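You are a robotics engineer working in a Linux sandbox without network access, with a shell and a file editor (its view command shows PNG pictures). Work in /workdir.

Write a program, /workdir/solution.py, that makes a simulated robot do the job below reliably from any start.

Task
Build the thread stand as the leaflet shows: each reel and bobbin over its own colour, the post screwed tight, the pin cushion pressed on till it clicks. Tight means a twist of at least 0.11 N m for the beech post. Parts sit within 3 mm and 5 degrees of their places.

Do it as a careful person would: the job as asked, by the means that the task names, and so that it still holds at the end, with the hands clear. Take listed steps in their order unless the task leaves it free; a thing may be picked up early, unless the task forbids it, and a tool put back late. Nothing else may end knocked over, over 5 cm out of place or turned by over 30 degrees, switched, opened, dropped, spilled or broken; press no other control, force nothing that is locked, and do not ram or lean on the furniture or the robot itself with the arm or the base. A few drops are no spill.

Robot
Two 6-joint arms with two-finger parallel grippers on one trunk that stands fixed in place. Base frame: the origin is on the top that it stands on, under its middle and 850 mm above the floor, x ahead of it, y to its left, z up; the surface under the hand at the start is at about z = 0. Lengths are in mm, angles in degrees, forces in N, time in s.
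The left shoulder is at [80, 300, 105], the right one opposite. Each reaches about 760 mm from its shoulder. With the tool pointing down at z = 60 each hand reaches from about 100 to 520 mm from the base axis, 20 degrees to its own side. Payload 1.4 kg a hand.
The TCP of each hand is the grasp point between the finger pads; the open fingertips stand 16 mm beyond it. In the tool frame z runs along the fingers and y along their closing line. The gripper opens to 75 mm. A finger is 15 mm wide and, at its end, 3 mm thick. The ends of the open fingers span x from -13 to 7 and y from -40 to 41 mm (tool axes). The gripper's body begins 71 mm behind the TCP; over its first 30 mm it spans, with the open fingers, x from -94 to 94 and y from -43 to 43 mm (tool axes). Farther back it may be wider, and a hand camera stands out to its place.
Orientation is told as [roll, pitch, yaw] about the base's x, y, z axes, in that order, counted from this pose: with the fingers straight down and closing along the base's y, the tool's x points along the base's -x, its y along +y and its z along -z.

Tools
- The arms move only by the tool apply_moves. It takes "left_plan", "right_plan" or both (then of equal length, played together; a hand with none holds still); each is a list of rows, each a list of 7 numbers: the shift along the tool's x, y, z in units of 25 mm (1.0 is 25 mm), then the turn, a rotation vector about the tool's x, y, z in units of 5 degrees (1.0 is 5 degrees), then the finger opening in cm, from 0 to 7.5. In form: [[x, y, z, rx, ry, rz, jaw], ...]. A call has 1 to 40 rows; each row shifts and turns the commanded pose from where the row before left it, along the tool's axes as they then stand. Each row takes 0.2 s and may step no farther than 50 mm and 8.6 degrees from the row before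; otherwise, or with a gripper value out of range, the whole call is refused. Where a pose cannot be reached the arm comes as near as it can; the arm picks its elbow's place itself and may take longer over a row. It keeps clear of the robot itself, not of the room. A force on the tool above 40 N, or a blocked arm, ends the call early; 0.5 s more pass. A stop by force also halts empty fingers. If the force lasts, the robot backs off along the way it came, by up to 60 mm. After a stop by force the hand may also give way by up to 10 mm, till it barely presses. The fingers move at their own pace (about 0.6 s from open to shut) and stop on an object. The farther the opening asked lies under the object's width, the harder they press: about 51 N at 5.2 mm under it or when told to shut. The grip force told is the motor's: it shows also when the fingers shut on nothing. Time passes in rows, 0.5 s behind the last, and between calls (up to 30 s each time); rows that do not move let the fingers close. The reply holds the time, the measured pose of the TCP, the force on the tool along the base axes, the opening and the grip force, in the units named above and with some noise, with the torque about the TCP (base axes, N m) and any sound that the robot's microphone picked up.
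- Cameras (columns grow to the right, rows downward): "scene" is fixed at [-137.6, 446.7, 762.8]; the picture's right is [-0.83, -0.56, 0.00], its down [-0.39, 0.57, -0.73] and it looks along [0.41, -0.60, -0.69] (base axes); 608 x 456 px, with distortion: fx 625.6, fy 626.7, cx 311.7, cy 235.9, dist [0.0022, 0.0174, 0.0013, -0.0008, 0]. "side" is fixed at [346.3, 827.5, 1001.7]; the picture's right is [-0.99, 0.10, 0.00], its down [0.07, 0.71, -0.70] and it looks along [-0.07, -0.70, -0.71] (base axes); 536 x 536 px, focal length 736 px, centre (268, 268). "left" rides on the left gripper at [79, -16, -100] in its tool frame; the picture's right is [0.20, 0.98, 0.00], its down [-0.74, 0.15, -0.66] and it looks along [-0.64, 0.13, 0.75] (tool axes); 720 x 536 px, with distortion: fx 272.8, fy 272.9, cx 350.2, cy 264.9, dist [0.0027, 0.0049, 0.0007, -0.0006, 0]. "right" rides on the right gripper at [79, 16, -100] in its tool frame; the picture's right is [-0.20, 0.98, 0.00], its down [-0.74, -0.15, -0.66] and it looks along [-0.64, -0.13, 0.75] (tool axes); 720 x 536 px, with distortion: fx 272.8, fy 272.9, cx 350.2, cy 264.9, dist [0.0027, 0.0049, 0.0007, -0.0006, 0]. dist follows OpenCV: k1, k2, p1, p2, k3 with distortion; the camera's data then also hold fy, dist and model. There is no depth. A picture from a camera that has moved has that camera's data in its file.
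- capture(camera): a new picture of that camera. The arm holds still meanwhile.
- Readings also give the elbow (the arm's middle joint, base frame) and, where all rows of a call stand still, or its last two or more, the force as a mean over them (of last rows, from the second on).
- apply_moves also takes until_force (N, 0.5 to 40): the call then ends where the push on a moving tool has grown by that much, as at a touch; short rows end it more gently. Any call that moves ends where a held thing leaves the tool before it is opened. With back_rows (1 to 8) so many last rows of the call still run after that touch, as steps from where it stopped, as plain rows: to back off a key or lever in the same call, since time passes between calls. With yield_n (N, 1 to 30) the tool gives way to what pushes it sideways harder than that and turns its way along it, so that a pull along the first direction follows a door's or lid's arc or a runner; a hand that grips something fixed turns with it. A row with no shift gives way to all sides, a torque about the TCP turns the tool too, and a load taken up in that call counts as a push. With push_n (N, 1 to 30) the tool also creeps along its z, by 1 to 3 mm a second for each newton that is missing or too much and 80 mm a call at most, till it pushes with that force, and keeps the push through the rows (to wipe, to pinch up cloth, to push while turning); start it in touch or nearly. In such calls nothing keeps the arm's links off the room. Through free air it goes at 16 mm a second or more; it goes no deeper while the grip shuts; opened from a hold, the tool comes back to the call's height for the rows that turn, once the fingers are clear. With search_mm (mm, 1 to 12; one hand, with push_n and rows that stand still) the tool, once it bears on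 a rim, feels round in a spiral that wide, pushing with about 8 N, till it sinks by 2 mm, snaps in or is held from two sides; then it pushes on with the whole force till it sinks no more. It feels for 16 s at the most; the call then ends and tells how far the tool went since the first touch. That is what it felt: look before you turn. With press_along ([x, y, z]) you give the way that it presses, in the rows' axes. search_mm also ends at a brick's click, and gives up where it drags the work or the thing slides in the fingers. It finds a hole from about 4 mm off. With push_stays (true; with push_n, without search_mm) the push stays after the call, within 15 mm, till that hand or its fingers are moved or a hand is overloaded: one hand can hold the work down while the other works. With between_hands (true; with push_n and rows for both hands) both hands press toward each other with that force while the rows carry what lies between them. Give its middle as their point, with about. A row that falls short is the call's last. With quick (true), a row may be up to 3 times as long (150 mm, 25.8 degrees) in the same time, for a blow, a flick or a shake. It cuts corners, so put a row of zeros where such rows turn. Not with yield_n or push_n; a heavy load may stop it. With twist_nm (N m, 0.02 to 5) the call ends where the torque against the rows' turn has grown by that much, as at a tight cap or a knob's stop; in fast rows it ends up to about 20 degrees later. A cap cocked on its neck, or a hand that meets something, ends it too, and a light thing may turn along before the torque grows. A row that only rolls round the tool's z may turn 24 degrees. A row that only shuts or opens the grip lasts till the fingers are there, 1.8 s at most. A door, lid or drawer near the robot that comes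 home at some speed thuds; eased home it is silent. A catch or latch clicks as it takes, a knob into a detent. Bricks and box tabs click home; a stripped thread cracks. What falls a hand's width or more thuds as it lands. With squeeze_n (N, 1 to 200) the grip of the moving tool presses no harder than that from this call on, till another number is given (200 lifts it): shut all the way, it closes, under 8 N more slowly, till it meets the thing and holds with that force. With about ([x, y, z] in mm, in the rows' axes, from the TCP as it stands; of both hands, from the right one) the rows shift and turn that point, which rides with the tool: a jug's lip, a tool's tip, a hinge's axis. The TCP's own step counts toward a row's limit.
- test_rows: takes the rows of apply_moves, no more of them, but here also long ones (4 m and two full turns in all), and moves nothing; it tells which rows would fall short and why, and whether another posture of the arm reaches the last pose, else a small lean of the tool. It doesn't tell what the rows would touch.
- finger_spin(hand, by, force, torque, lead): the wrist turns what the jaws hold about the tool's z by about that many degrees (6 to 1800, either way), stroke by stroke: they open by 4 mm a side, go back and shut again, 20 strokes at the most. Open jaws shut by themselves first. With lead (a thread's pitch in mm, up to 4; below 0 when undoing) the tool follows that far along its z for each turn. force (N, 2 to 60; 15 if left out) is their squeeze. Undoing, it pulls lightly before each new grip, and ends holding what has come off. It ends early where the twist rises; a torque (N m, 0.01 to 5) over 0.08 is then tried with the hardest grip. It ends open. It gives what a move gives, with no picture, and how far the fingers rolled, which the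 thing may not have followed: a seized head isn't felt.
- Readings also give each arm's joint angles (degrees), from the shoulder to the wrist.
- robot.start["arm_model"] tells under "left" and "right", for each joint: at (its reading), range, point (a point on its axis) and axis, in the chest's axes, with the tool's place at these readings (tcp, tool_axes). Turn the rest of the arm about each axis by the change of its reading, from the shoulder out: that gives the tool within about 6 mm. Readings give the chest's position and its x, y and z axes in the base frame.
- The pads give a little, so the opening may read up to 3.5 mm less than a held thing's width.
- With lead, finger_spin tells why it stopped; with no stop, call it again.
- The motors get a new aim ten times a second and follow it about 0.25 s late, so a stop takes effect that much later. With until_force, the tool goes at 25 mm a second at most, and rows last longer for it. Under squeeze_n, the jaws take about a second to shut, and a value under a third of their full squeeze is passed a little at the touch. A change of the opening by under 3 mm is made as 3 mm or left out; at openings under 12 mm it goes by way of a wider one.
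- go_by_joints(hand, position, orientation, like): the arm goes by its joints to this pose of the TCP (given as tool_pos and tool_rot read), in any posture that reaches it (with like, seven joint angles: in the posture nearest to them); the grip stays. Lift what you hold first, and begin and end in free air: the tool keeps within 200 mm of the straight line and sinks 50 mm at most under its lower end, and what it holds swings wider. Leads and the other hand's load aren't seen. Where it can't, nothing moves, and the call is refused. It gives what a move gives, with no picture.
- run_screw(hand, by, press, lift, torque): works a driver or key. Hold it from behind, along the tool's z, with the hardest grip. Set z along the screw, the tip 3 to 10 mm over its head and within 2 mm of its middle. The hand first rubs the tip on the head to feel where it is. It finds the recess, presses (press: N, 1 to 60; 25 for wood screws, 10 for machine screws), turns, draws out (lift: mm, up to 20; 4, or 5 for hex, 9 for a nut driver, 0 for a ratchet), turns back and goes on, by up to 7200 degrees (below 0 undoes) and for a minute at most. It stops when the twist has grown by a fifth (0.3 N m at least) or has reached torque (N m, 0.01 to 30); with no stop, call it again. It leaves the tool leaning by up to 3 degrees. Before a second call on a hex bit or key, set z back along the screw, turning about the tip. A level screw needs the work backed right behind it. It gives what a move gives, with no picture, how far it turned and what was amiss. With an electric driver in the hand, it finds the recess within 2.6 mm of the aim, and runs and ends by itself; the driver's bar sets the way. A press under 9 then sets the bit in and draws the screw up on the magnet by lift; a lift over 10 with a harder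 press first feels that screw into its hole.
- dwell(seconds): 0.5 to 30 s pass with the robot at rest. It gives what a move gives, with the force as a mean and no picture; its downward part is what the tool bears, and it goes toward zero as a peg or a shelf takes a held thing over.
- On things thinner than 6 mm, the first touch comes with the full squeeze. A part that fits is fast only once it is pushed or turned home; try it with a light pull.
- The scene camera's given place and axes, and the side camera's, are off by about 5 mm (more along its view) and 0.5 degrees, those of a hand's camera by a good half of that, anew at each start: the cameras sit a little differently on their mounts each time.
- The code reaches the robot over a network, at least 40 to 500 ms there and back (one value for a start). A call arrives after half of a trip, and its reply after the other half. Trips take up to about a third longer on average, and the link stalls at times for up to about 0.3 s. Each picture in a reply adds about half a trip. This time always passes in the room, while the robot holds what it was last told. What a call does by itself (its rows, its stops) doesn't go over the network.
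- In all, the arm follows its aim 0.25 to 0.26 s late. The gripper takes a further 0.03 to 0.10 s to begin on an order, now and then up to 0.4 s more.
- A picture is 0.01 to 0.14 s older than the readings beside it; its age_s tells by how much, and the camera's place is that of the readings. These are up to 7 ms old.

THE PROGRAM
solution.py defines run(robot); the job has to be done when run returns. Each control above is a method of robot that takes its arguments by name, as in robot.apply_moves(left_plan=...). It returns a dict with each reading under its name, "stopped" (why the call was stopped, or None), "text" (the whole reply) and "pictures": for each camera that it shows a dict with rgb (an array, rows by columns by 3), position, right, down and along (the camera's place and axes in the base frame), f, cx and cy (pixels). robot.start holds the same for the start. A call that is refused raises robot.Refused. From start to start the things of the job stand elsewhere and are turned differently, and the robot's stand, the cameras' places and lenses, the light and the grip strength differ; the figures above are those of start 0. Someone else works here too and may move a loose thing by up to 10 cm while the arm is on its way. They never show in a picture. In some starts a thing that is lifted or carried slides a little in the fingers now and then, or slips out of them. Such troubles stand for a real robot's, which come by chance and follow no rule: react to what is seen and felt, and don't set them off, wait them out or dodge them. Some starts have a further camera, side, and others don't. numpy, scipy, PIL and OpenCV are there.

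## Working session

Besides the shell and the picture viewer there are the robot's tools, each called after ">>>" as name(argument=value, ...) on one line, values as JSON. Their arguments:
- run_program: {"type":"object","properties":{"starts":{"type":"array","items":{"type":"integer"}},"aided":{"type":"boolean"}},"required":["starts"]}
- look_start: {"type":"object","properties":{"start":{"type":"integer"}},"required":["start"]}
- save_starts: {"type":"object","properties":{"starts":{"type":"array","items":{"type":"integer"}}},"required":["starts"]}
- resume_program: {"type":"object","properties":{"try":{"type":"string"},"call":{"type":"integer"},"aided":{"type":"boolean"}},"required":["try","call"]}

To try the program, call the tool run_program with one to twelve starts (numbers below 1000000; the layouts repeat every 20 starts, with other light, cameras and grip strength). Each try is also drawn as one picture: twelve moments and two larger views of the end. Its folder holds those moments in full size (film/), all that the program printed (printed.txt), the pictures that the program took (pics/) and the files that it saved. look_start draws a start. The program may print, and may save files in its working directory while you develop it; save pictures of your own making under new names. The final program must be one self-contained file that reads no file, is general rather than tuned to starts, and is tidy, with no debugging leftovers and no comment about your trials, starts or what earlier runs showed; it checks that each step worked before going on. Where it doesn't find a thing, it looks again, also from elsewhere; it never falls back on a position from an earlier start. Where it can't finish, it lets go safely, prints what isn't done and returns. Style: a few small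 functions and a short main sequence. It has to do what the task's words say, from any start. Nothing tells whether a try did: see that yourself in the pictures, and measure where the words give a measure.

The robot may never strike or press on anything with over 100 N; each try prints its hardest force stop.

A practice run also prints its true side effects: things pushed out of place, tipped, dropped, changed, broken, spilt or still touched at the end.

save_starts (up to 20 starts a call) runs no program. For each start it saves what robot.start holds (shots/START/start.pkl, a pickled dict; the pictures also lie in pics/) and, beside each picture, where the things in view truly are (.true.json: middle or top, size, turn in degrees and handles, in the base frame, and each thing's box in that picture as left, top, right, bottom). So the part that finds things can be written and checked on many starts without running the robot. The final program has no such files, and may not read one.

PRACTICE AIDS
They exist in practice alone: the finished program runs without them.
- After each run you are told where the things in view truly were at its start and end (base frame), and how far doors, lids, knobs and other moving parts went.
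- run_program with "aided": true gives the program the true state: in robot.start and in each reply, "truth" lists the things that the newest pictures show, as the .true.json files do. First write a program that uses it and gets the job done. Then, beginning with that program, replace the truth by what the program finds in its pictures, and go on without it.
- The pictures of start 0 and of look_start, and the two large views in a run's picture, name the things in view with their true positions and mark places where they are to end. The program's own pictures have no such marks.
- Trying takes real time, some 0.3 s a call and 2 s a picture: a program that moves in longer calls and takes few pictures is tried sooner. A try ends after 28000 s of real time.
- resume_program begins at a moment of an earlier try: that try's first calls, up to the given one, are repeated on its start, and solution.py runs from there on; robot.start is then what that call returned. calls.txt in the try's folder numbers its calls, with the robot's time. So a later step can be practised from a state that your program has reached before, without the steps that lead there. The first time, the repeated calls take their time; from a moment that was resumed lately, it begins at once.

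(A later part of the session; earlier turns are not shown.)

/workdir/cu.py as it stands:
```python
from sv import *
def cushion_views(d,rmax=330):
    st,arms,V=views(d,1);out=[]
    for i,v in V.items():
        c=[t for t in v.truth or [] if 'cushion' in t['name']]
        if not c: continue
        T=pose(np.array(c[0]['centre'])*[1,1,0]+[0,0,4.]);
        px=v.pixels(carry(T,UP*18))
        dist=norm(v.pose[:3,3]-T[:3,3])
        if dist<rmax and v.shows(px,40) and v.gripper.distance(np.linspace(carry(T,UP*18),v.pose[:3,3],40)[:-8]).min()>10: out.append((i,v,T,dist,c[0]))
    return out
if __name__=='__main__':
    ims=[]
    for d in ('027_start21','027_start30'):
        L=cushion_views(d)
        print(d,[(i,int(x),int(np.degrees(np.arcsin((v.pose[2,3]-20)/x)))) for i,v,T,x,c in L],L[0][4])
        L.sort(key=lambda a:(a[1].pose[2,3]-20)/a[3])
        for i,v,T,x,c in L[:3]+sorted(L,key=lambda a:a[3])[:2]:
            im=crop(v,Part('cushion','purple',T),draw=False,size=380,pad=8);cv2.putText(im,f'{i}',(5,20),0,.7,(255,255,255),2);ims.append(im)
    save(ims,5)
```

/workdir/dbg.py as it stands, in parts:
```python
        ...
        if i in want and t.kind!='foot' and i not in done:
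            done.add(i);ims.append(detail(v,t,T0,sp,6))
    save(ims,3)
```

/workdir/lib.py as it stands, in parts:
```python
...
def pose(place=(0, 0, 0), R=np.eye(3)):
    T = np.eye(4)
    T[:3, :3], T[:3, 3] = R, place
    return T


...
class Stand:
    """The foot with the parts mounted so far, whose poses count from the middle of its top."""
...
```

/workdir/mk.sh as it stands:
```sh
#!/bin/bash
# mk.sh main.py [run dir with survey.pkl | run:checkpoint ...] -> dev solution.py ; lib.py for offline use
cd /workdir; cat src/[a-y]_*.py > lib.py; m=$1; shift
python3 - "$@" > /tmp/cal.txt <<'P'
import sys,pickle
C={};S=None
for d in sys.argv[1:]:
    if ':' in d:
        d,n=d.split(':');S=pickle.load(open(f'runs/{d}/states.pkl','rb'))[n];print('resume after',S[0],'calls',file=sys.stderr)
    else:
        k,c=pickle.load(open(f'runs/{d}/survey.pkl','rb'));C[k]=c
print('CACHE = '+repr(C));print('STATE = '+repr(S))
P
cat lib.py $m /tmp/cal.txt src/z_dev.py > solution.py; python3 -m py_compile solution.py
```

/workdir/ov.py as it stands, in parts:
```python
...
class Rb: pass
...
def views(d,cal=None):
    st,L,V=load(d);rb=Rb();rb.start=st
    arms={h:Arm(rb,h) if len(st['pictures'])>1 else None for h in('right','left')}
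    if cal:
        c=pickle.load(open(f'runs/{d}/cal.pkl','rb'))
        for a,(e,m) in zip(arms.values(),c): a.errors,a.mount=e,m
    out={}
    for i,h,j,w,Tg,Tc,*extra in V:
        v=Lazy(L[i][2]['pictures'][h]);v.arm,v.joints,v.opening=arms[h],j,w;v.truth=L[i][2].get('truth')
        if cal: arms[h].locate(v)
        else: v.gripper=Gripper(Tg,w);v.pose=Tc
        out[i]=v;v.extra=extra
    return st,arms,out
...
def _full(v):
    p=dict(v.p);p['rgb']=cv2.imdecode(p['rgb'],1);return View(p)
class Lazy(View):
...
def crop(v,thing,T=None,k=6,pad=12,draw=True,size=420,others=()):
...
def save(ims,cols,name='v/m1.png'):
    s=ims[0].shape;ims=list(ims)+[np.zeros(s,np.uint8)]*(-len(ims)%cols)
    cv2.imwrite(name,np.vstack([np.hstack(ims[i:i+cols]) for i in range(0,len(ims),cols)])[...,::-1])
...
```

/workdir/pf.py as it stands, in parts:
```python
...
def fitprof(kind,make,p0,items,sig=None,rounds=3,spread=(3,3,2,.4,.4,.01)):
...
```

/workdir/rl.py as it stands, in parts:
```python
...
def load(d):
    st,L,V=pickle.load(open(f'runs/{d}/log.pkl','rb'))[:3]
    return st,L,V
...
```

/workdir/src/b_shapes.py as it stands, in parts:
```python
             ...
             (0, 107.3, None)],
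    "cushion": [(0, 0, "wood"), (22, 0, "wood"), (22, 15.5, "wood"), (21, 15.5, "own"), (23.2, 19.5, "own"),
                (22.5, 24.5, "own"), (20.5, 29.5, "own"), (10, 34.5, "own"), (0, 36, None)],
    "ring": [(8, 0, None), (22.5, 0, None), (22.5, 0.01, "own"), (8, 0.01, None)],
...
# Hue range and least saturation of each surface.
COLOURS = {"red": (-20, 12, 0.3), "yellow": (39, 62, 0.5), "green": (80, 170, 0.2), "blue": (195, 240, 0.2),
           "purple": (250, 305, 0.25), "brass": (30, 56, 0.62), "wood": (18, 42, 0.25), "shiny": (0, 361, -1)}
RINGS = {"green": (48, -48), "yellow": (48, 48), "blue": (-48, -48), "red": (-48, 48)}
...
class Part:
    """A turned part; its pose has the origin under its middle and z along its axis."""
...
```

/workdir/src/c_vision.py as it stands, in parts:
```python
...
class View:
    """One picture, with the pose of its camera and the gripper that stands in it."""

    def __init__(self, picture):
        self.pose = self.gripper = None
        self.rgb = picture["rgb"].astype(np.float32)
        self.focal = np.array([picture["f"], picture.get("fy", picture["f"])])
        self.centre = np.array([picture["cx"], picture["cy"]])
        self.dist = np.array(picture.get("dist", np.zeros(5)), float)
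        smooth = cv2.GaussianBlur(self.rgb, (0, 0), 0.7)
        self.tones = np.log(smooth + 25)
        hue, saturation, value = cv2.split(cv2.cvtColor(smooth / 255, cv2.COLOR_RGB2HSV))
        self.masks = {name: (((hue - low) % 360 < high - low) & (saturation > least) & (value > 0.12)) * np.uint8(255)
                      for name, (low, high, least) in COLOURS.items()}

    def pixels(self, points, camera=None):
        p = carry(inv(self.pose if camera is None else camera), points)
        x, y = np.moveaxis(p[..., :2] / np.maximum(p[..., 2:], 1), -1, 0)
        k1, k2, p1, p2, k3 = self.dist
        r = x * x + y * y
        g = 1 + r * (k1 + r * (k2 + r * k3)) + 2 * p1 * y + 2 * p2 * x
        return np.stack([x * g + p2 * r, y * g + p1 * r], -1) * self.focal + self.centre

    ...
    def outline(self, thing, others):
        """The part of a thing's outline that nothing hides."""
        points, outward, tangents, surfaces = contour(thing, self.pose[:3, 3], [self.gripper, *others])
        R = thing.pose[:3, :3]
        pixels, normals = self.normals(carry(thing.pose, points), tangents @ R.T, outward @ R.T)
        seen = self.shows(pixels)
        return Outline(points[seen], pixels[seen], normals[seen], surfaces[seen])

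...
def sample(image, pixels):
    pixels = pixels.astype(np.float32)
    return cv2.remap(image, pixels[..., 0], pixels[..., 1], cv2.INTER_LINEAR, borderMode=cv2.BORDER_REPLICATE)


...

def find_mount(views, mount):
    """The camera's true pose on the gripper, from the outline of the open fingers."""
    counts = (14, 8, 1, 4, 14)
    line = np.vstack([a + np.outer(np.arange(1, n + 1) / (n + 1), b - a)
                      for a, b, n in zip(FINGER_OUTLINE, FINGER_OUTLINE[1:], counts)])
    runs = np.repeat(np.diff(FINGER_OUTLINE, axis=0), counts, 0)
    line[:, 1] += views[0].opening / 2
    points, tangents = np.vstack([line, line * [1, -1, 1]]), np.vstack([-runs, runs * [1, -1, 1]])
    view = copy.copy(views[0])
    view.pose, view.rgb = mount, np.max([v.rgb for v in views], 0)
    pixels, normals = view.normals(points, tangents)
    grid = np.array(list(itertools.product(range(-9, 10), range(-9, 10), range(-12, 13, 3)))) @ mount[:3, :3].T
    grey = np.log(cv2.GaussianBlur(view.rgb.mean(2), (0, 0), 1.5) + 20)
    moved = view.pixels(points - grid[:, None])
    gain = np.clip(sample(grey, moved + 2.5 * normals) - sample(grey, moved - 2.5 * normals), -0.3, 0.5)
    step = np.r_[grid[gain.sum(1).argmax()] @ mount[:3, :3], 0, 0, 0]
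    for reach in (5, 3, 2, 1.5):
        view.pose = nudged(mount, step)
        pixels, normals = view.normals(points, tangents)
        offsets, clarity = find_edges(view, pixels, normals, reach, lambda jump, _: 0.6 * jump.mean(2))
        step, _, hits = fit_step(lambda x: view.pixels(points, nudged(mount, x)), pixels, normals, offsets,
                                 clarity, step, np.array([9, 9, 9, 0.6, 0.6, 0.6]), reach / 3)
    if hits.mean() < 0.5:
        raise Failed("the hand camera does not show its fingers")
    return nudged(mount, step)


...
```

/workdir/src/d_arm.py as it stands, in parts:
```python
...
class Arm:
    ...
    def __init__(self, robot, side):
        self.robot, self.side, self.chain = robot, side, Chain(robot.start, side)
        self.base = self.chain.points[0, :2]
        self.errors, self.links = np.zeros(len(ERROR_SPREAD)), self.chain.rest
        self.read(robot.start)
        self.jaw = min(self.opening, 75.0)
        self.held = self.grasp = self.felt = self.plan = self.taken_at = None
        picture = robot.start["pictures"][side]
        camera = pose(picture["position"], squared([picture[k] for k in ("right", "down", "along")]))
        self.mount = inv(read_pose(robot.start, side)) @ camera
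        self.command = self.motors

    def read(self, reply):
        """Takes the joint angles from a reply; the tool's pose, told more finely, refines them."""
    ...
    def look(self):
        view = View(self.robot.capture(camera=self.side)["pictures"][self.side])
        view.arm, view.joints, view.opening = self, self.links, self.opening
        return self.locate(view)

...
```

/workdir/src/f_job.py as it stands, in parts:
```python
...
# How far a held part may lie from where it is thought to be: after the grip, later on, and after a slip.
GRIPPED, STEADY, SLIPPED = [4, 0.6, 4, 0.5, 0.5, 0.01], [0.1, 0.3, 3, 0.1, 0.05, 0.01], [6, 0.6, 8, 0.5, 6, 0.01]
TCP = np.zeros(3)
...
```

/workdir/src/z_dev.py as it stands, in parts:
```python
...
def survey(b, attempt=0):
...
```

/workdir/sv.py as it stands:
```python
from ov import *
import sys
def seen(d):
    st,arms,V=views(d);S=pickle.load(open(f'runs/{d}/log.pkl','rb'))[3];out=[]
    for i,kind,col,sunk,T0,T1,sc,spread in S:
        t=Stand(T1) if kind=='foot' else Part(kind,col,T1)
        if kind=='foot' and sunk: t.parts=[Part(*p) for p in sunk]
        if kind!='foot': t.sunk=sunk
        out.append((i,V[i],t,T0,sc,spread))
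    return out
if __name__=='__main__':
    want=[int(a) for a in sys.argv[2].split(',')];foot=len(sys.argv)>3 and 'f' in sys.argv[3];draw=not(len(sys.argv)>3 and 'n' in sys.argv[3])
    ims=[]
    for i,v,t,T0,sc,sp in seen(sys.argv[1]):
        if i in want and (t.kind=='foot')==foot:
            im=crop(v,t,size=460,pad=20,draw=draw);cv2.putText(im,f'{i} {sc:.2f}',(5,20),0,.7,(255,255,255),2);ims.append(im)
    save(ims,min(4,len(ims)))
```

```bash
cd /workdir && cp -r src src_old4 && python3 - <<'E'
import re
def sub(f,a,b):
    s=open(f).read();assert a in s,(f,a);open(f,'w').write(s.replace(a,b))
sub('src/c_vision.py','''    def __init__(self, picture):
        self.pose = self.gripper = None
        self.rgb = picture["rgb"].astype(np.float32)
''','''    def __init__(self, picture, gains=1.0):
        self.pose = self.gripper = None
        self.rgb = (picture["rgb"] * gains).astype(np.float32)
''')
sub('src/c_vision.py','''def find_mount(views, mount):''','''def white_balance(picture, mount):
    """The gains that give the gripper's grey body a set brightness and no colour."""
    view = View(picture)
    patch = view.pixels(list(itertools.product([10], range(-25, 26, 2), range(-95, -65, 2))), mount)
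    return 52 / np.median(sample(view.rgb, patch[None])[0], 0)


def find_mount(views, mount):''')
sub('src/d_arm.py','''        self.command = self.motors
''','''        self.gains = white_balance(picture, self.mount)
        self.command = self.motors
''')
sub('src/d_arm.py','''["pictures"][self.side])
''','''["pictures"][self.side], self.gains)
''')
sub('ov.py','''st,L,V=load(d);rb=Rb();rb.start=st''','''st,L,V=load(d);rb=Rb();rb.start=st''')
sub('ov.py',"return View(p)","return View(p,v.arm.gains)")
E
./mk.sh x0.py; ls runs | tr '\n' ' '; cat > cs.py <<'E'
from sv import *
from collections import defaultdict
D=defaultdict(list)
for d in sys.argv[1:]:
    for i,v,t,T0,sc,sp in seen(d):
        if sc<.45 and t.kind!='cushion': continue
        if t.kind=='foot': t=Stand(t.pose)
        try: o=v.outline(t,())
        except Exception: continue
        if len(o.points)<12: continue
        hsv=cv2.cvtColor(cv2.GaussianBlur(v.rgb,(0,0),.7)/255,cv2.COLOR_RGB2HSV)
        pick=lambda p:hsv[np.clip(p[:,1].round().astype(int),0,535),np.clip(p[:,0].round().astype(int),0,719)]
        a,b=pick(o.pixels-2.5*o.normals),pick(o.pixels+3*o.normals)
        for s in set(o.surfaces):
            D[t.kind,s,d].append(a[o.surfaces==s])
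        if t.kind in('foot','post','cushion'): D[t.kind,'~out',d].append(b)
for k in sorted(D):
    A=np.vstack(D[k]);h=A[:,0]
    if k[1]=='red': h=(h+180)%360-180
    if k[1]!='shiny': print(k,len(A),'h',np.percentile(h,[5,20,50,80,95]).round(),'s',np.percentile(A[:,1],[5,20,50,80,95]).round(2),'v',np.percentile(A[:,2],[2,20,50,95]).round(2))
E
python3 cs.py 027_start21 027_start30 023_start0
```

```text
002_start0 003_start0 003_start10 003_start17 004_start17 005_start17 006_start17 007_start17 008_start17 009_start17 010_start17 011_start17 012_start17 013_start17 014_start17 015_start17 016_start17 017_start17 018_start17 019_start17 020_start17 021_start17 022_start17 023_start0 023_start21 023_start30 023_start4 024_start21 024_start30 025_start21 026_start21 027_start21 027_start30 ('bobbin', np.str_('blue'), '027_start21') 321 h [219. 220. 220. 221. 224.] s [0.19 0.55 0.6  0.63 0.64] v [0.09 0.23 0.31 0.55]
('bobbin', np.str_('blue'), '027_start30') 373 h [218. 219. 219. 220. 222.] s [0.26 0.61 0.64 0.66 0.68] v [0.12 0.28 0.36 0.55]
('bobbin', np.str_('green'), '027_start21') 367 h [ 93. 108. 120. 125. 129.] s [0.32 0.36 0.38 0.41 0.46] v [0.12 0.23 0.29 0.46]
('bobbin', np.str_('green'), '027_start30') 326 h [ 97. 117. 122. 126. 130.] s [0.22 0.37 0.39 0.42 0.47] v [0.08 0.24 0.3  0.53]
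('bobbin', np.str_('red'), '027_start21') 414 h [0. 1. 3. 5. 8.] s [0.44 0.62 0.68 0.77 0.81] v [0.13 0.23 0.33 0.49]
('bobbin', np.str_('red'), '027_start30') 376 h [ 0.  1.  3.  5. 10.] s [0.43 0.64 0.71 0.79 0.83] v [0.11 0.24 0.31 0.51]
('bobbin', np.str_('yellow'), '027_start21') 299 h [46. 47. 48. 50. 52.] s [0.6  0.7  0.76 0.8  0.83] v [0.17 0.34 0.43 0.69]
('bobbin', np.str_('yellow'), '027_start30') 318 h [44. 46. 48. 50. 52.] s [0.52 0.72 0.78 0.82 0.89] v [0.12 0.37 0.44 0.69]
('cushion', np.str_('purple'), '027_start21') 682 h [262. 263. 270. 275. 281.] s [0.42 0.48 0.5  0.52 0.55] v [0.12 0.17 0.22 0.38]
('cushion', np.str_('purple'), '027_start30') 691 h [265. 267. 272. 279. 286.] s [0.39 0.47 0.49 0.51 0.56] v [0.11 0.17 0.25 0.52]
('cushion', np.str_('wood'), '027_start21') 445 h [ 16.  34.  36. 271. 332.] s [0.29 0.33 0.4  0.45 0.57] v [0.08 0.12 0.21 0.32]
('cushion', np.str_('wood'), '027_start30') 458 h [ 15.  29.  34.  38. 329.] s [0.3  0.37 0.46 0.55 0.75] v [0.06 0.11 0.21 0.38]
('cushion', '~out', '027_start21') 1127 h [ 25.  39.  50. 110. 289.] s [0.02 0.04 0.11 0.38 0.53] v [0.09 0.19 0.31 0.69]
('cushion', '~out', '027_start30') 1149 h [ 24.  35.  43. 270. 294.] s [0.02 0.05 0.16 0.47 0.68] v [0.08 0.18 0.41 0.79]
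('foot', np.str_('blue'), '023_start0') 2228 h [218. 219. 220. 221. 221.] s [0.49 0.57 0.61 0.64 0.66] v [0.29 0.44 0.54 0.67]
('foot', np.str_('blue'), '027_start21') 3499 h [ 39. 219. 220. 221. 222.] s [0.35 0.55 0.62 0.66 0.68] v [0.27 0.41 0.6  0.73]
('foot', np.str_('blue'), '027_start30') 4024 h [ 39. 219. 220. 220. 221.] s [0.39 0.6  0.63 0.65 0.67] v [0.29 0.44 0.56 0.69]
('foot', np.str_('green'), '023_start0') 4220 h [ 35. 103. 127. 129. 130.] s [0.33 0.35 0.37 0.39 0.7 ] v [0.26 0.36 0.44 0.54]
('foot', np.str_('green'), '027_start21') 5011 h [ 36.  93. 128. 131. 137.] s [0.28 0.34 0.38 0.4  0.46] v [0.2  0.3  0.4  0.58]
('foot', np.str_('green'), '027_start30') 8462 h [ 37. 123. 129. 131. 133.] s [0.33 0.37 0.39 0.41 0.45] v [0.23 0.35 0.45 0.58]
('foot', np.str_('red'), '023_start0') 3800 h [-5. -4. -2.  0. 33.] s [0.32 0.35 0.4  0.6  0.67] v [0.35 0.52 0.62 0.76]
('foot', np.str_('red'), '027_start21') 4757 h [-7. -5. -0.  3. 35.] s [0.28 0.33 0.52 0.63 0.74] v [0.24 0.41 0.64 0.82]
('foot', np.str_('red'), '027_start30') 7653 h [-7. -5. -3.  0. 11.] s [0.35 0.43 0.51 0.62 0.74] v [0.25 0.47 0.61 0.7 ]
('foot', np.str_('yellow'), '023_start0') 4420 h [32. 36. 50. 51. 52.] s [0.48 0.53 0.64 0.69 0.76] v [0.21 0.41 0.63 0.76]
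('foot', np.str_('yellow'), '027_start21') 5603 h [32. 37. 51. 53. 54.] s [0.38 0.48 0.65 0.72 0.8 ] v [0.18 0.36 0.64 0.88]
('foot', np.str_('yellow'), '027_start30') 8354 h [32. 34. 48. 51. 53.] s [0.44 0.47 0.66 0.72 0.79] v [0.23 0.42 0.6  0.79]
('foot', '~out', '023_start0') 14668 h [ 31.  40. 123. 190. 211.] s [0.02 0.03 0.04 0.52 0.92] v [0.17 0.39 0.52 0.74]
('foot', '~out', '027_start21') 18870 h [ 25.  40. 163. 203. 216.] s [0.02 0.04 0.07 0.48 0.81] v [0.19 0.35 0.54 0.83]
('foot', '~out', '027_start30') 28493 h [ 31.  39. 168. 205. 219.] s [0.02 0.03 0.05 0.45 0.77] v [0.21 0.41 0.54 0.7 ]
('post', np.str_('wood'), '023_start0') 1803 h [29. 32. 34. 36. 37.] s [0.33 0.38 0.42 0.46 0.54] v [0.16 0.28 0.44 0.65]
('post', np.str_('wood'), '027_start21') 2429 h [30. 34. 35. 38. 39.] s [0.28 0.34 0.38 0.43 0.56] v [0.14 0.25 0.44 0.74]
('post', np.str_('wood'), '027_start30') 3419 h [30. 33. 35. 36. 38.] s [0.29 0.39 0.43 0.49 0.66] v [0.11 0.2  0.46 0.79]
('post', '~out', '023_start0') 1803 h [ 33.  35.  50.  80. 135.] s [0.02 0.03 0.09 0.41 0.61] v [0.16 0.37 0.52 0.73]
('post', '~out', '027_start21') 2429 h [ 34.  37.  88. 174. 194.] s [0.02 0.03 0.06 0.37 0.52] v [0.14 0.37 0.56 0.83]
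('post', '~out', '027_start30') 3419 h [ 32.  35.  48. 145. 194.] s [0.01 0.02 0.13 0.42 0.71] v [0.11 0.35 0.56 0.78]
('reel', np.str_('blue'), '027_start21') 429 h [219. 219. 220. 220. 221.] s [0.53 0.55 0.58 0.6  0.61] v [0.24 0.31 0.36 0.5 ]
('reel', np.str_('blue'), '027_start30') 433 h [218. 219. 220. 220. 221.] s [0.54 0.57 0.6  0.61 0.62] v [0.29 0.36 0.43 0.57]
('reel', np.str_('green'), '023_start0') 132 h [109. 116. 120. 123. 125.] s [0.32 0.33 0.35 0.37 0.38] v [0.25 0.29 0.33 0.41]
('reel', np.str_('green'), '027_start21') 433 h [110. 115. 119. 123. 126.] s [0.32 0.34 0.36 0.38 0.4 ] v [0.23 0.27 0.31 0.39]
('reel', np.str_('green'), '027_start30') 477 h [ 54. 114. 119. 123. 127.] s [0.34 0.36 0.38 0.4  0.43] v [0.17 0.29 0.37 0.45]
('reel', np.str_('red'), '027_start21') 477 h [1. 2. 3. 4. 6.] s [0.6  0.64 0.67 0.72 0.76] v [0.27 0.34 0.4  0.59]
('reel', np.str_('red'), '027_start30') 543 h [1. 2. 2. 4. 6.] s [0.63 0.66 0.69 0.74 0.8 ] v [0.26 0.32 0.4  0.64]
('reel', np.str_('wood'), '023_start0') 259 h [ 33.  35.  41.  88. 122.] s [0.19 0.27 0.35 0.44 0.47] v [0.28 0.36 0.44 0.63]
('reel', np.str_('wood'), '027_start21') 3645 h [ 23.  32.  35.  42. 116.] s [0.14 0.31 0.42 0.51 0.62] v [0.19 0.35 0.43 0.65]
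('reel', np.str_('wood'), '027_start30') 4075 h [ 24.  31.  35.  40. 108.] s [0.17 0.35 0.44 0.53 0.66] v [0.16 0.35 0.47 0.72]
('reel', np.str_('yellow'), '027_start21') 443 h [43. 46. 48. 50. 51.] s [0.6  0.7  0.72 0.77 0.79] v [0.32 0.46 0.54 0.65]
('reel', np.str_('yellow'), '027_start30') 521 h [42. 45. 47. 50. 51.] s [0.63 0.71 0.74 0.8  0.82] v [0.29 0.44 0.52 0.87]
('spindle', np.str_('brass'), '023_start0') 1834 h [35. 37. 39. 42. 45.] s [0.57 0.66 0.73 0.8  0.87] v [0.22 0.36 0.41 0.55]
('spindle', np.str_('brass'), '027_start21') 2932 h [36. 37. 40. 42. 45.] s [0.53 0.64 0.72 0.8  0.88] v [0.23 0.4  0.47 0.64]
('spindle', np.str_('brass'), '027_start30') 2842 h [35. 37. 40. 42. 46.] s [0.57 0.66 0.73 0.8  0.86] v [0.21 0.35 0.4  0.54]
```

```bash
cd /workdir && python3 - <<'E'
def sub(f,a,b):
    s=open(f).read();assert a in s,(f,a);open(f,'w').write(s.replace(a,b))
sub('src/b_shapes.py','''COLOURS = {"red": (-20, 12, 0.3), "yellow": (39, 62, 0.5), "green": (80, 170, 0.2), "blue": (195, 240, 0.2),
           "purple": (250, 305, 0.25), "brass": (30, 56, 0.62), "wood": (18, 42, 0.25), "shiny": (0, 361, -1)}''','''COLOURS = {"red": (-20, 14, 0.25), "yellow": (42, 72, 0.45), "green": (85, 170, 0.2), "blue": (200, 240, 0.25),
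           "purple": (250, 320, 0.25), "brass": (30, 54, 0.52), "wood": (20, 46, 0.22), "shiny": (0, 361, -1)}''')
sub('src/c_vision.py','(value > 0.12)','(value > 0.06)')
E
./mk.sh x0.py; cat > pf5.py <<'E'
from pf import *
from cu import cushion_views
it=[]
for d in ('027_start21','027_start30'):
    parts=pickle.load(open(f'runs/{d}/survey.pkl','rb'))[1][2];T=np.array([p[2] for p in parts if p[0]=='cushion'][0])
    L=[a for a in cushion_views(d,300)];L=[a for a in L if a[3]<225][::2]+sorted(L,key=lambda a:(a[1].pose[2,3]-20)/a[3])[:4]
    it+=[(v,'purple',T) for i,v,*_ in L];print([(a[0],int(a[3])) for a in L])
mk=lambda R,h,a,b,c,d,e:[(0,0,'wood'),(R,0,'wood'),(R,h,'wood'),(a,h,'own'),(b,h+3.5,'own'),(c,h+9,'own'),(d,h+15,'own'),(e,34.5,'own'),(0,36,None)]
p,P=fitprof('cushion',mk,[23,14,20.5,23,23.3,20.5,11],it,[1,2,2,1,1,2,2],6,(3,3,1,.3,.3,.01))
save([crop(it[i][0],Part('cushion','purple',P[i]),size=380,pad=6) for i in range(0,len(it),2)][:15],5)
E
python3 pf5.py
```

```text
[(59, 221), (135, 163), (172, 164), (209, 218), (220, 194), (612, 144), (642, 144), (672, 145), (702, 145), (732, 145), (21, 291), (405, 260), (25, 295), (399, 273)]
[(319, 170), (768, 146), (798, 148), (827, 148), (857, 149), (887, 146), (25, 285), (592, 268), (21, 285), (278, 297)]
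cushion [22.56 14.03 20.76 22.81 23.47 21.65 15.68] sd [0.05 0.09 0.08 0.06 0.05 0.06 0.24] res 0.32814096332888526 scores [0.82 0.73 0.52 0.78 0.83 0.54 0.54 0.57 0.59 0.57 0.87 0.85 0.9  0.86 0.69 0.58 0.66 0.62 0.64 0.63 0.7  0.84 0.87 0.86]
  mean step [ 0.49  1.23  0.63  0.   -0.02  0.  ]
```

View /workdir/v/m1.png

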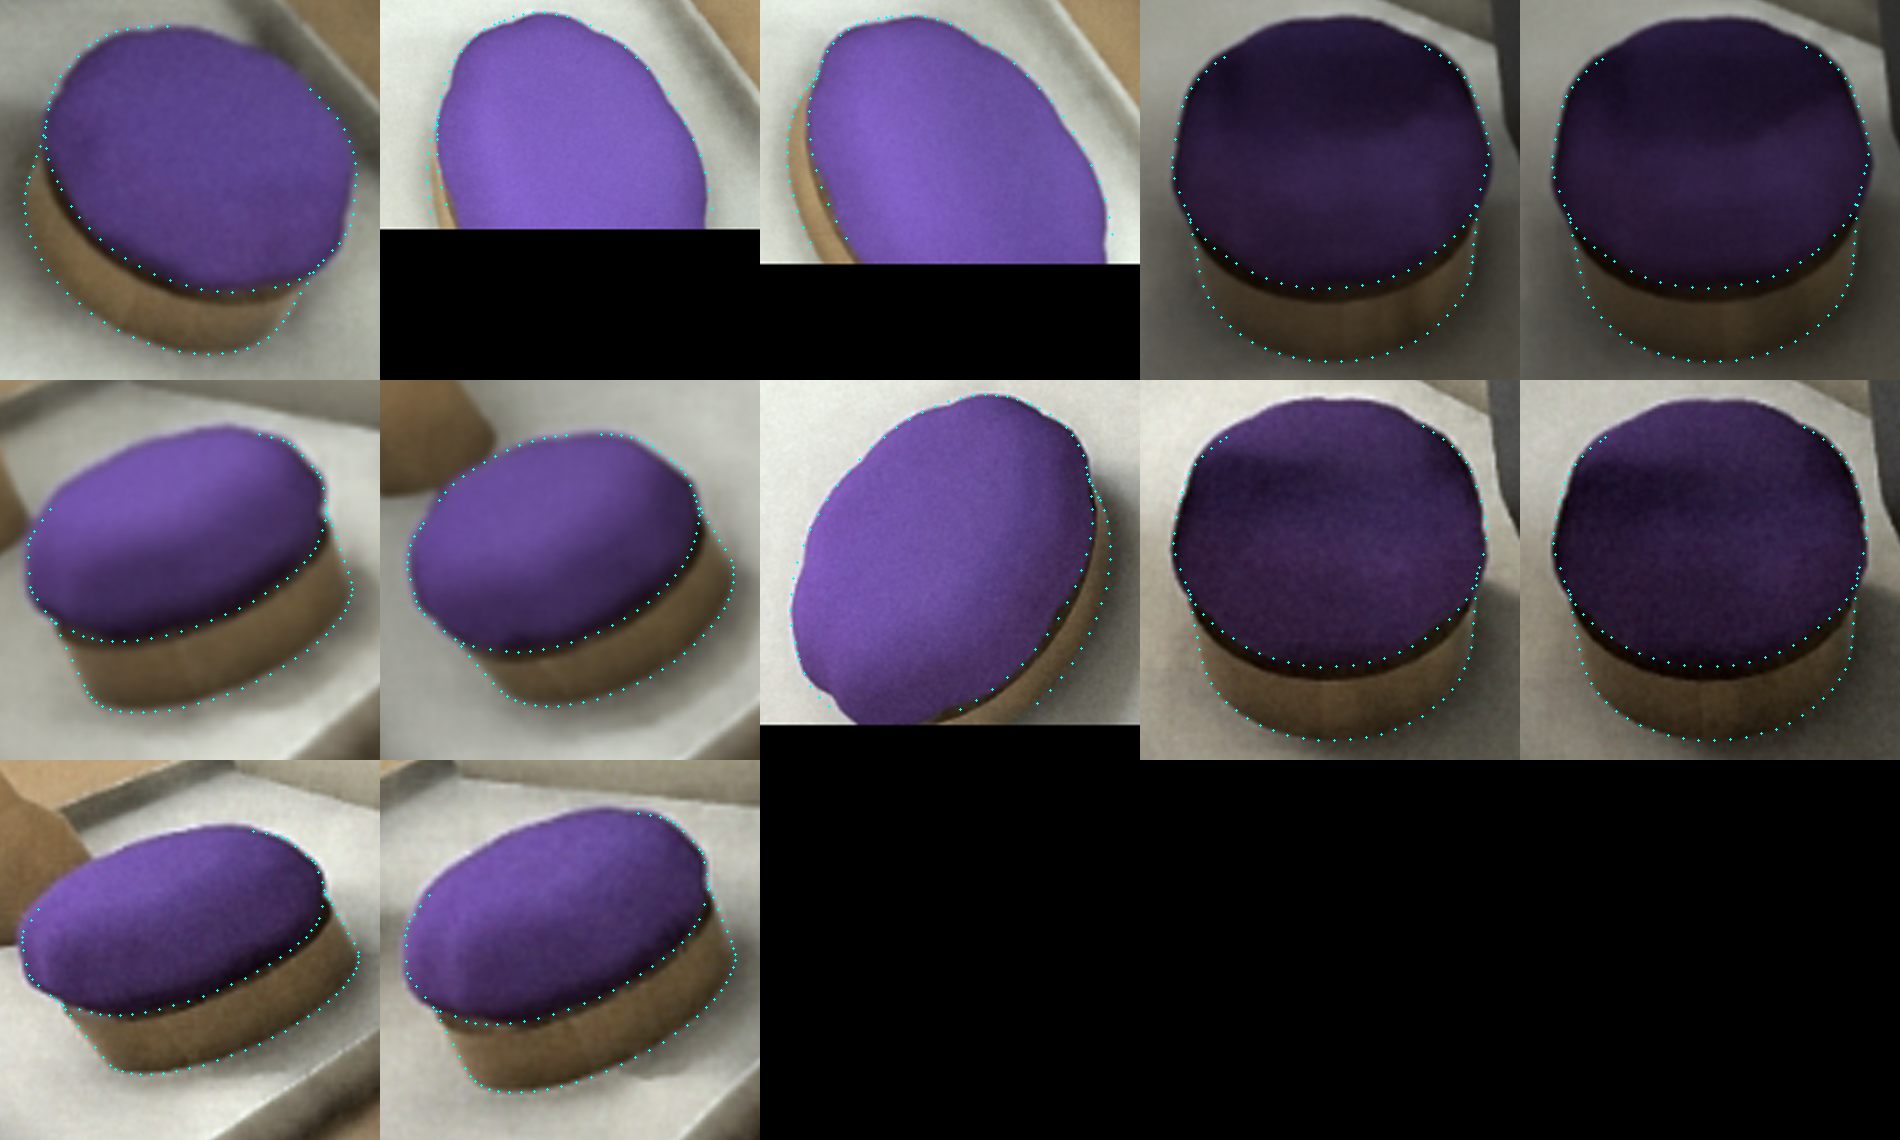

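```bash
cd /workdir && sed -i "s/^mk=.*/mk=lambda R,h,a,b,c,d,e:[(0,0,'wood'),(R,0,'wood'),(R,h,'wood'),(a,h,'own'),(b,h+3.5,'own'),(c,h+9,'own'),(d,h+15,'own'),(e,33.5,'own'),(7,36,'own'),(0,36,None)]/; s/\[23,14,20.5,23,23.3,20.5,11\]/[22.6,14,20.8,22.8,23.5,21.6,16]/" pf5.py && python3 pf5.py
```

```text
[(59, 221), (135, 163), (172, 164), (209, 218), (220, 194), (612, 144), (642, 144), (672, 145), (702, 145), (732, 145), (21, 291), (405, 260), (25, 295), (399, 273)]
[(319, 170), (768, 146), (798, 148), (827, 148), (857, 149), (887, 146), (25, 285), (592, 268), (21, 285), (278, 297)]
cushion [22.41 13.49 20.24 22.38 23.69 22.06 18.08] sd [0.05 0.09 0.08 0.06 0.04 0.05 0.09] res 0.31635961898129833 scores [0.84 0.72 0.68 0.79 0.82 0.66 0.66 0.66 0.64 0.65 0.92 0.88 0.91 0.9  0.68 0.74 0.73 0.68 0.69 0.74 0.85 0.91 0.94 0.84]
  mean step [ 0.48  1.17  0.39  0.02 -0.01  0.  ]
```

```bash
cd /workdir && python3 - <<'E'
def sub(f,a,b):
    s=open(f).read();assert a in s,(f,a);open(f,'w').write(s.replace(a,b))
sub('src/b_shapes.py','''    "cushion": [(0, 0, "wood"), (22, 0, "wood"), (22, 15.5, "wood"), (21, 15.5, "own"), (23.2, 19.5, "own"),
                (22.5, 24.5, "own"), (20.5, 29.5, "own"), (10, 34.5, "own"), (0, 36, None)],''','''    "cushion": [(0, 0, "wood"), (22.4, 0, "wood"), (22.4, 13.6, "wood"), (20.3, 13.6, "own"), (22.4, 17, "own"),
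                (23.7, 22.6, "own"), (22.1, 28.6, "own"), (18.1, 33.5, "own"), (7, 36, "own"), (0, 36, None)],''')
sub('src/f_job.py','[4, 0.6, 4, 0.5, 0.5, 0.01], [0.1, 0.3, 3, 0.1, 0.05, 0.01], [6, 0.6, 8, 0.5, 6, 0.01]','[4, 2, 4, 2, 1, 0.01], [0.1, 0.5, 3, 0.3, 0.05, 0.01], [6, 2, 8, 2, 6, 0.01]')
E
./mk.sh x0.py; python3 dbg.py 027_start30 49,52,58,61,72,140; cat t13.py
```

```text
from sv import *
import lib
def rel_truth(v,t,foot):
    # true centre of held part in the frame of the (estimated) foot, by the true foot centre/yaw refined by mounted spindles
    f=[x for x in v.truth if 'foot' in x['name']]
    if not f: return None
    f=f[0];off=np.array(f['centre'][:2])-foot.pose[:2,3]
    want=carry(t.pose,UP*t.height/2)+np.r_[off,0]
    c=[x for x in v.truth if (t.kind in x['name'] and 'tray' not in x['name'])]
    if not c: return None
    x=min(c,key=lambda x:norm(x['centre']-want))
    return np.array(x['centre'])-np.r_[f['centre'][:2],27.6]
def samples(d):
    S=seen(d);foot={i:t for i,v,t,*_ in S if t.kind=='foot'};last=None
    for i,v,t,T0,sc,sp in S:
        if sp==GRIPPED: n=0;g0=inv(v.gripper.pose)@T0;v0=v
        if t.kind!='foot' and sp==SLID and i in foot:
            n+=1
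            if n<=2: yield i,v,t,foot[i],g0,sc
if __name__=='__main__':
  R={}
  for d in sys.argv[1:]:
    for i,v,t,foot,g0,sc in samples(d):
        tru=rel_truth(v,t,foot)
        if tru is None: continue
        tip=lambda T:carry(T,UP*t.height/2)-foot.pose[:3,3]
        ray=carry(t.pose,UP*t.height/2)-v.pose[:3,3];ray/=norm(ray);side=np.cross(ray,UP);side/=norm(side);B=np.array([ray,side,np.cross(side,ray)])
        # rotate the estimate into the true world by the foot's tilt/yaw is neglected
        e_run=B@(tip(t.pose)-tru);T0=v.gripper.pose@g0;e_pre=B@(tip(T0)-tru);t.pose=T0
        for k in range(2):
            s=sight(v,t,[4,.6,4,.5,.5,.01],[foot],6 if k==0 else 0);t.pose=s.pose if s.count else t.pose
        e=B@(tip(t.pose)-tru);R.setdefault(t.kind,[]).append(np.r_[e_pre,e_run,e])
        print(d[4:],i,t.name.ljust(14),'pre',e_pre.round(1),'run',e_run.round(1),round(sc,2),'wide',e.round(1),round(s.score,2),round(np.degrees(np.arccos(-ray[2]))))
  for k,r in R.items(): print(k,len(r),np.mean(r,0),np.std(r,0))
```

View /workdir/v/m1.png

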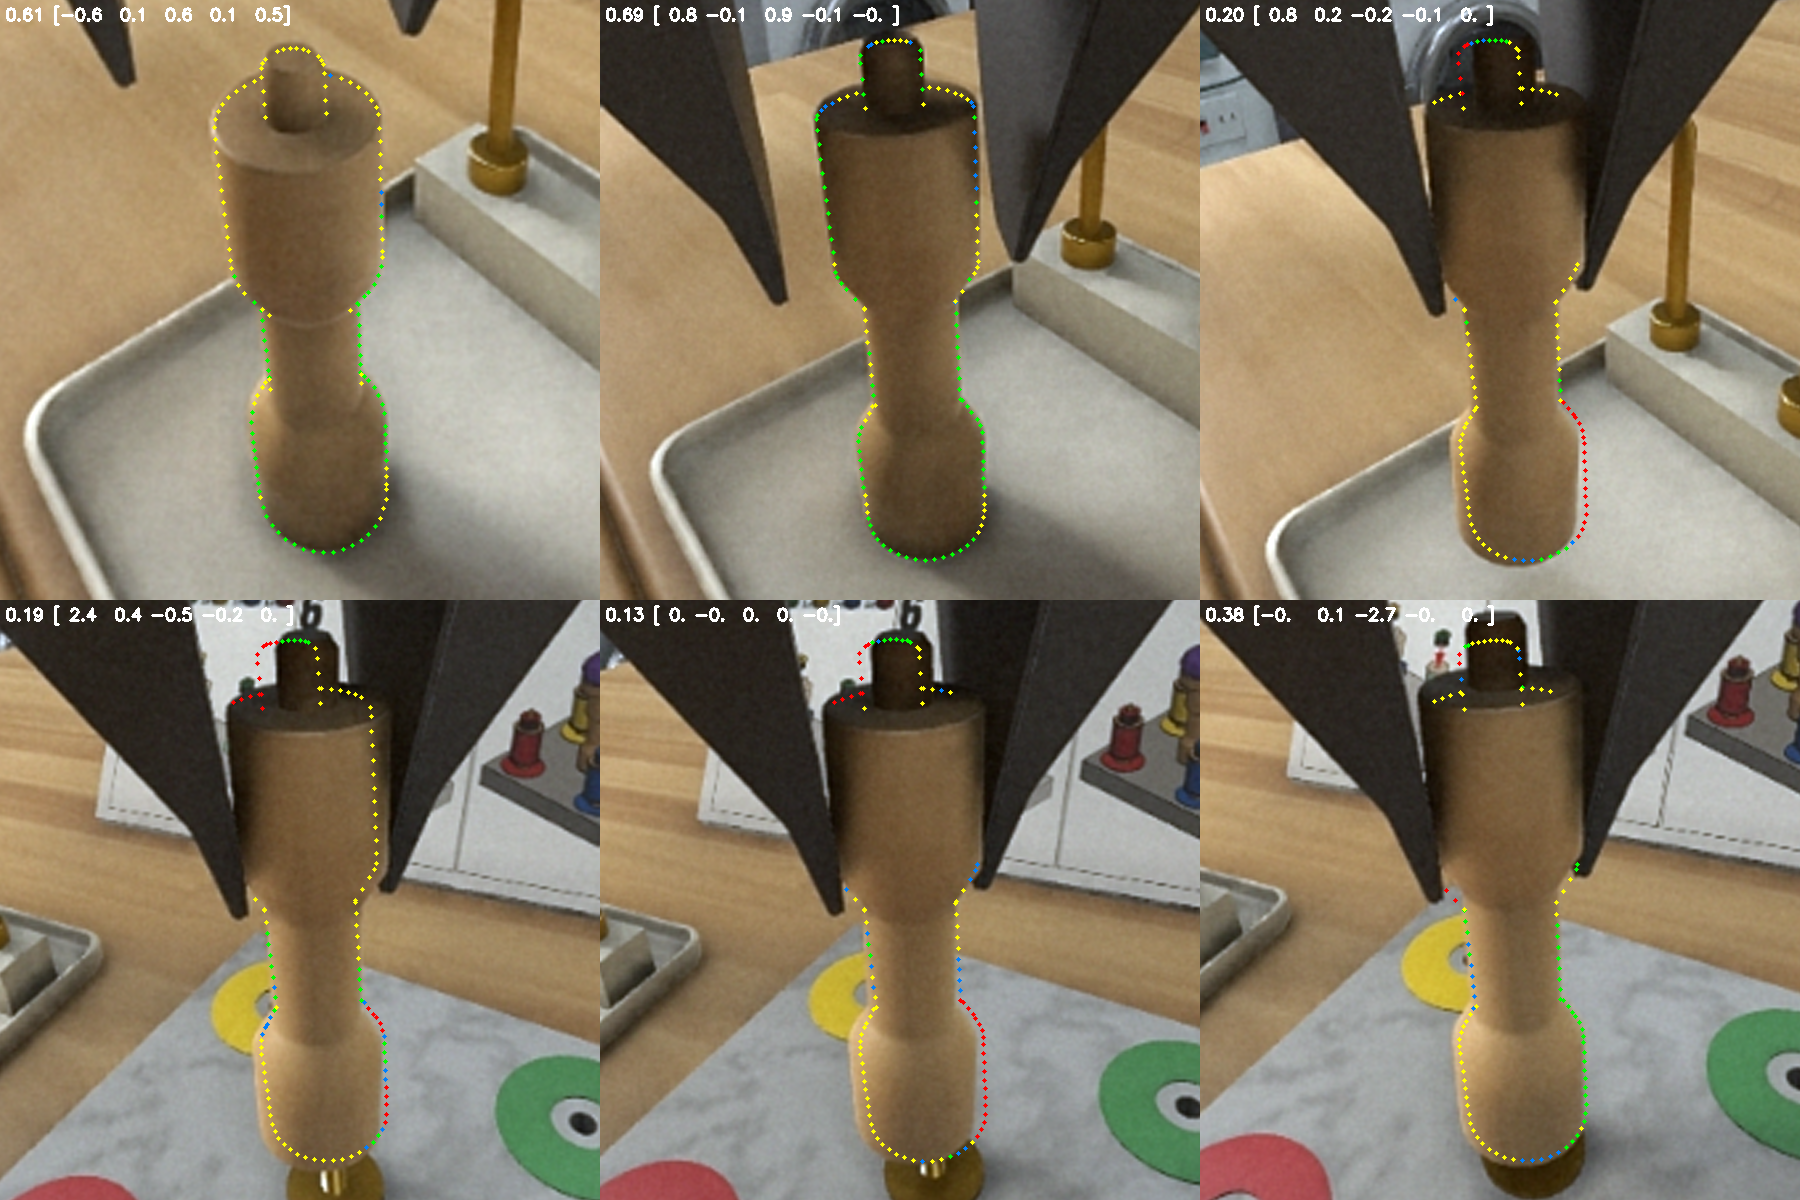

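```bash
cd /workdir && sed -i 's/done.add(i);ims.append(detail(v,t,T0,sp,6))/done.add(i);ims.append(detail(v,t,T0,eval(sys.argv[3]) if len(sys.argv)>3 else sp,6))/' dbg.py && python3 dbg.py 027_start30 58,61,72,140,190,257 GRIPPED
```

```text
(no output)
```

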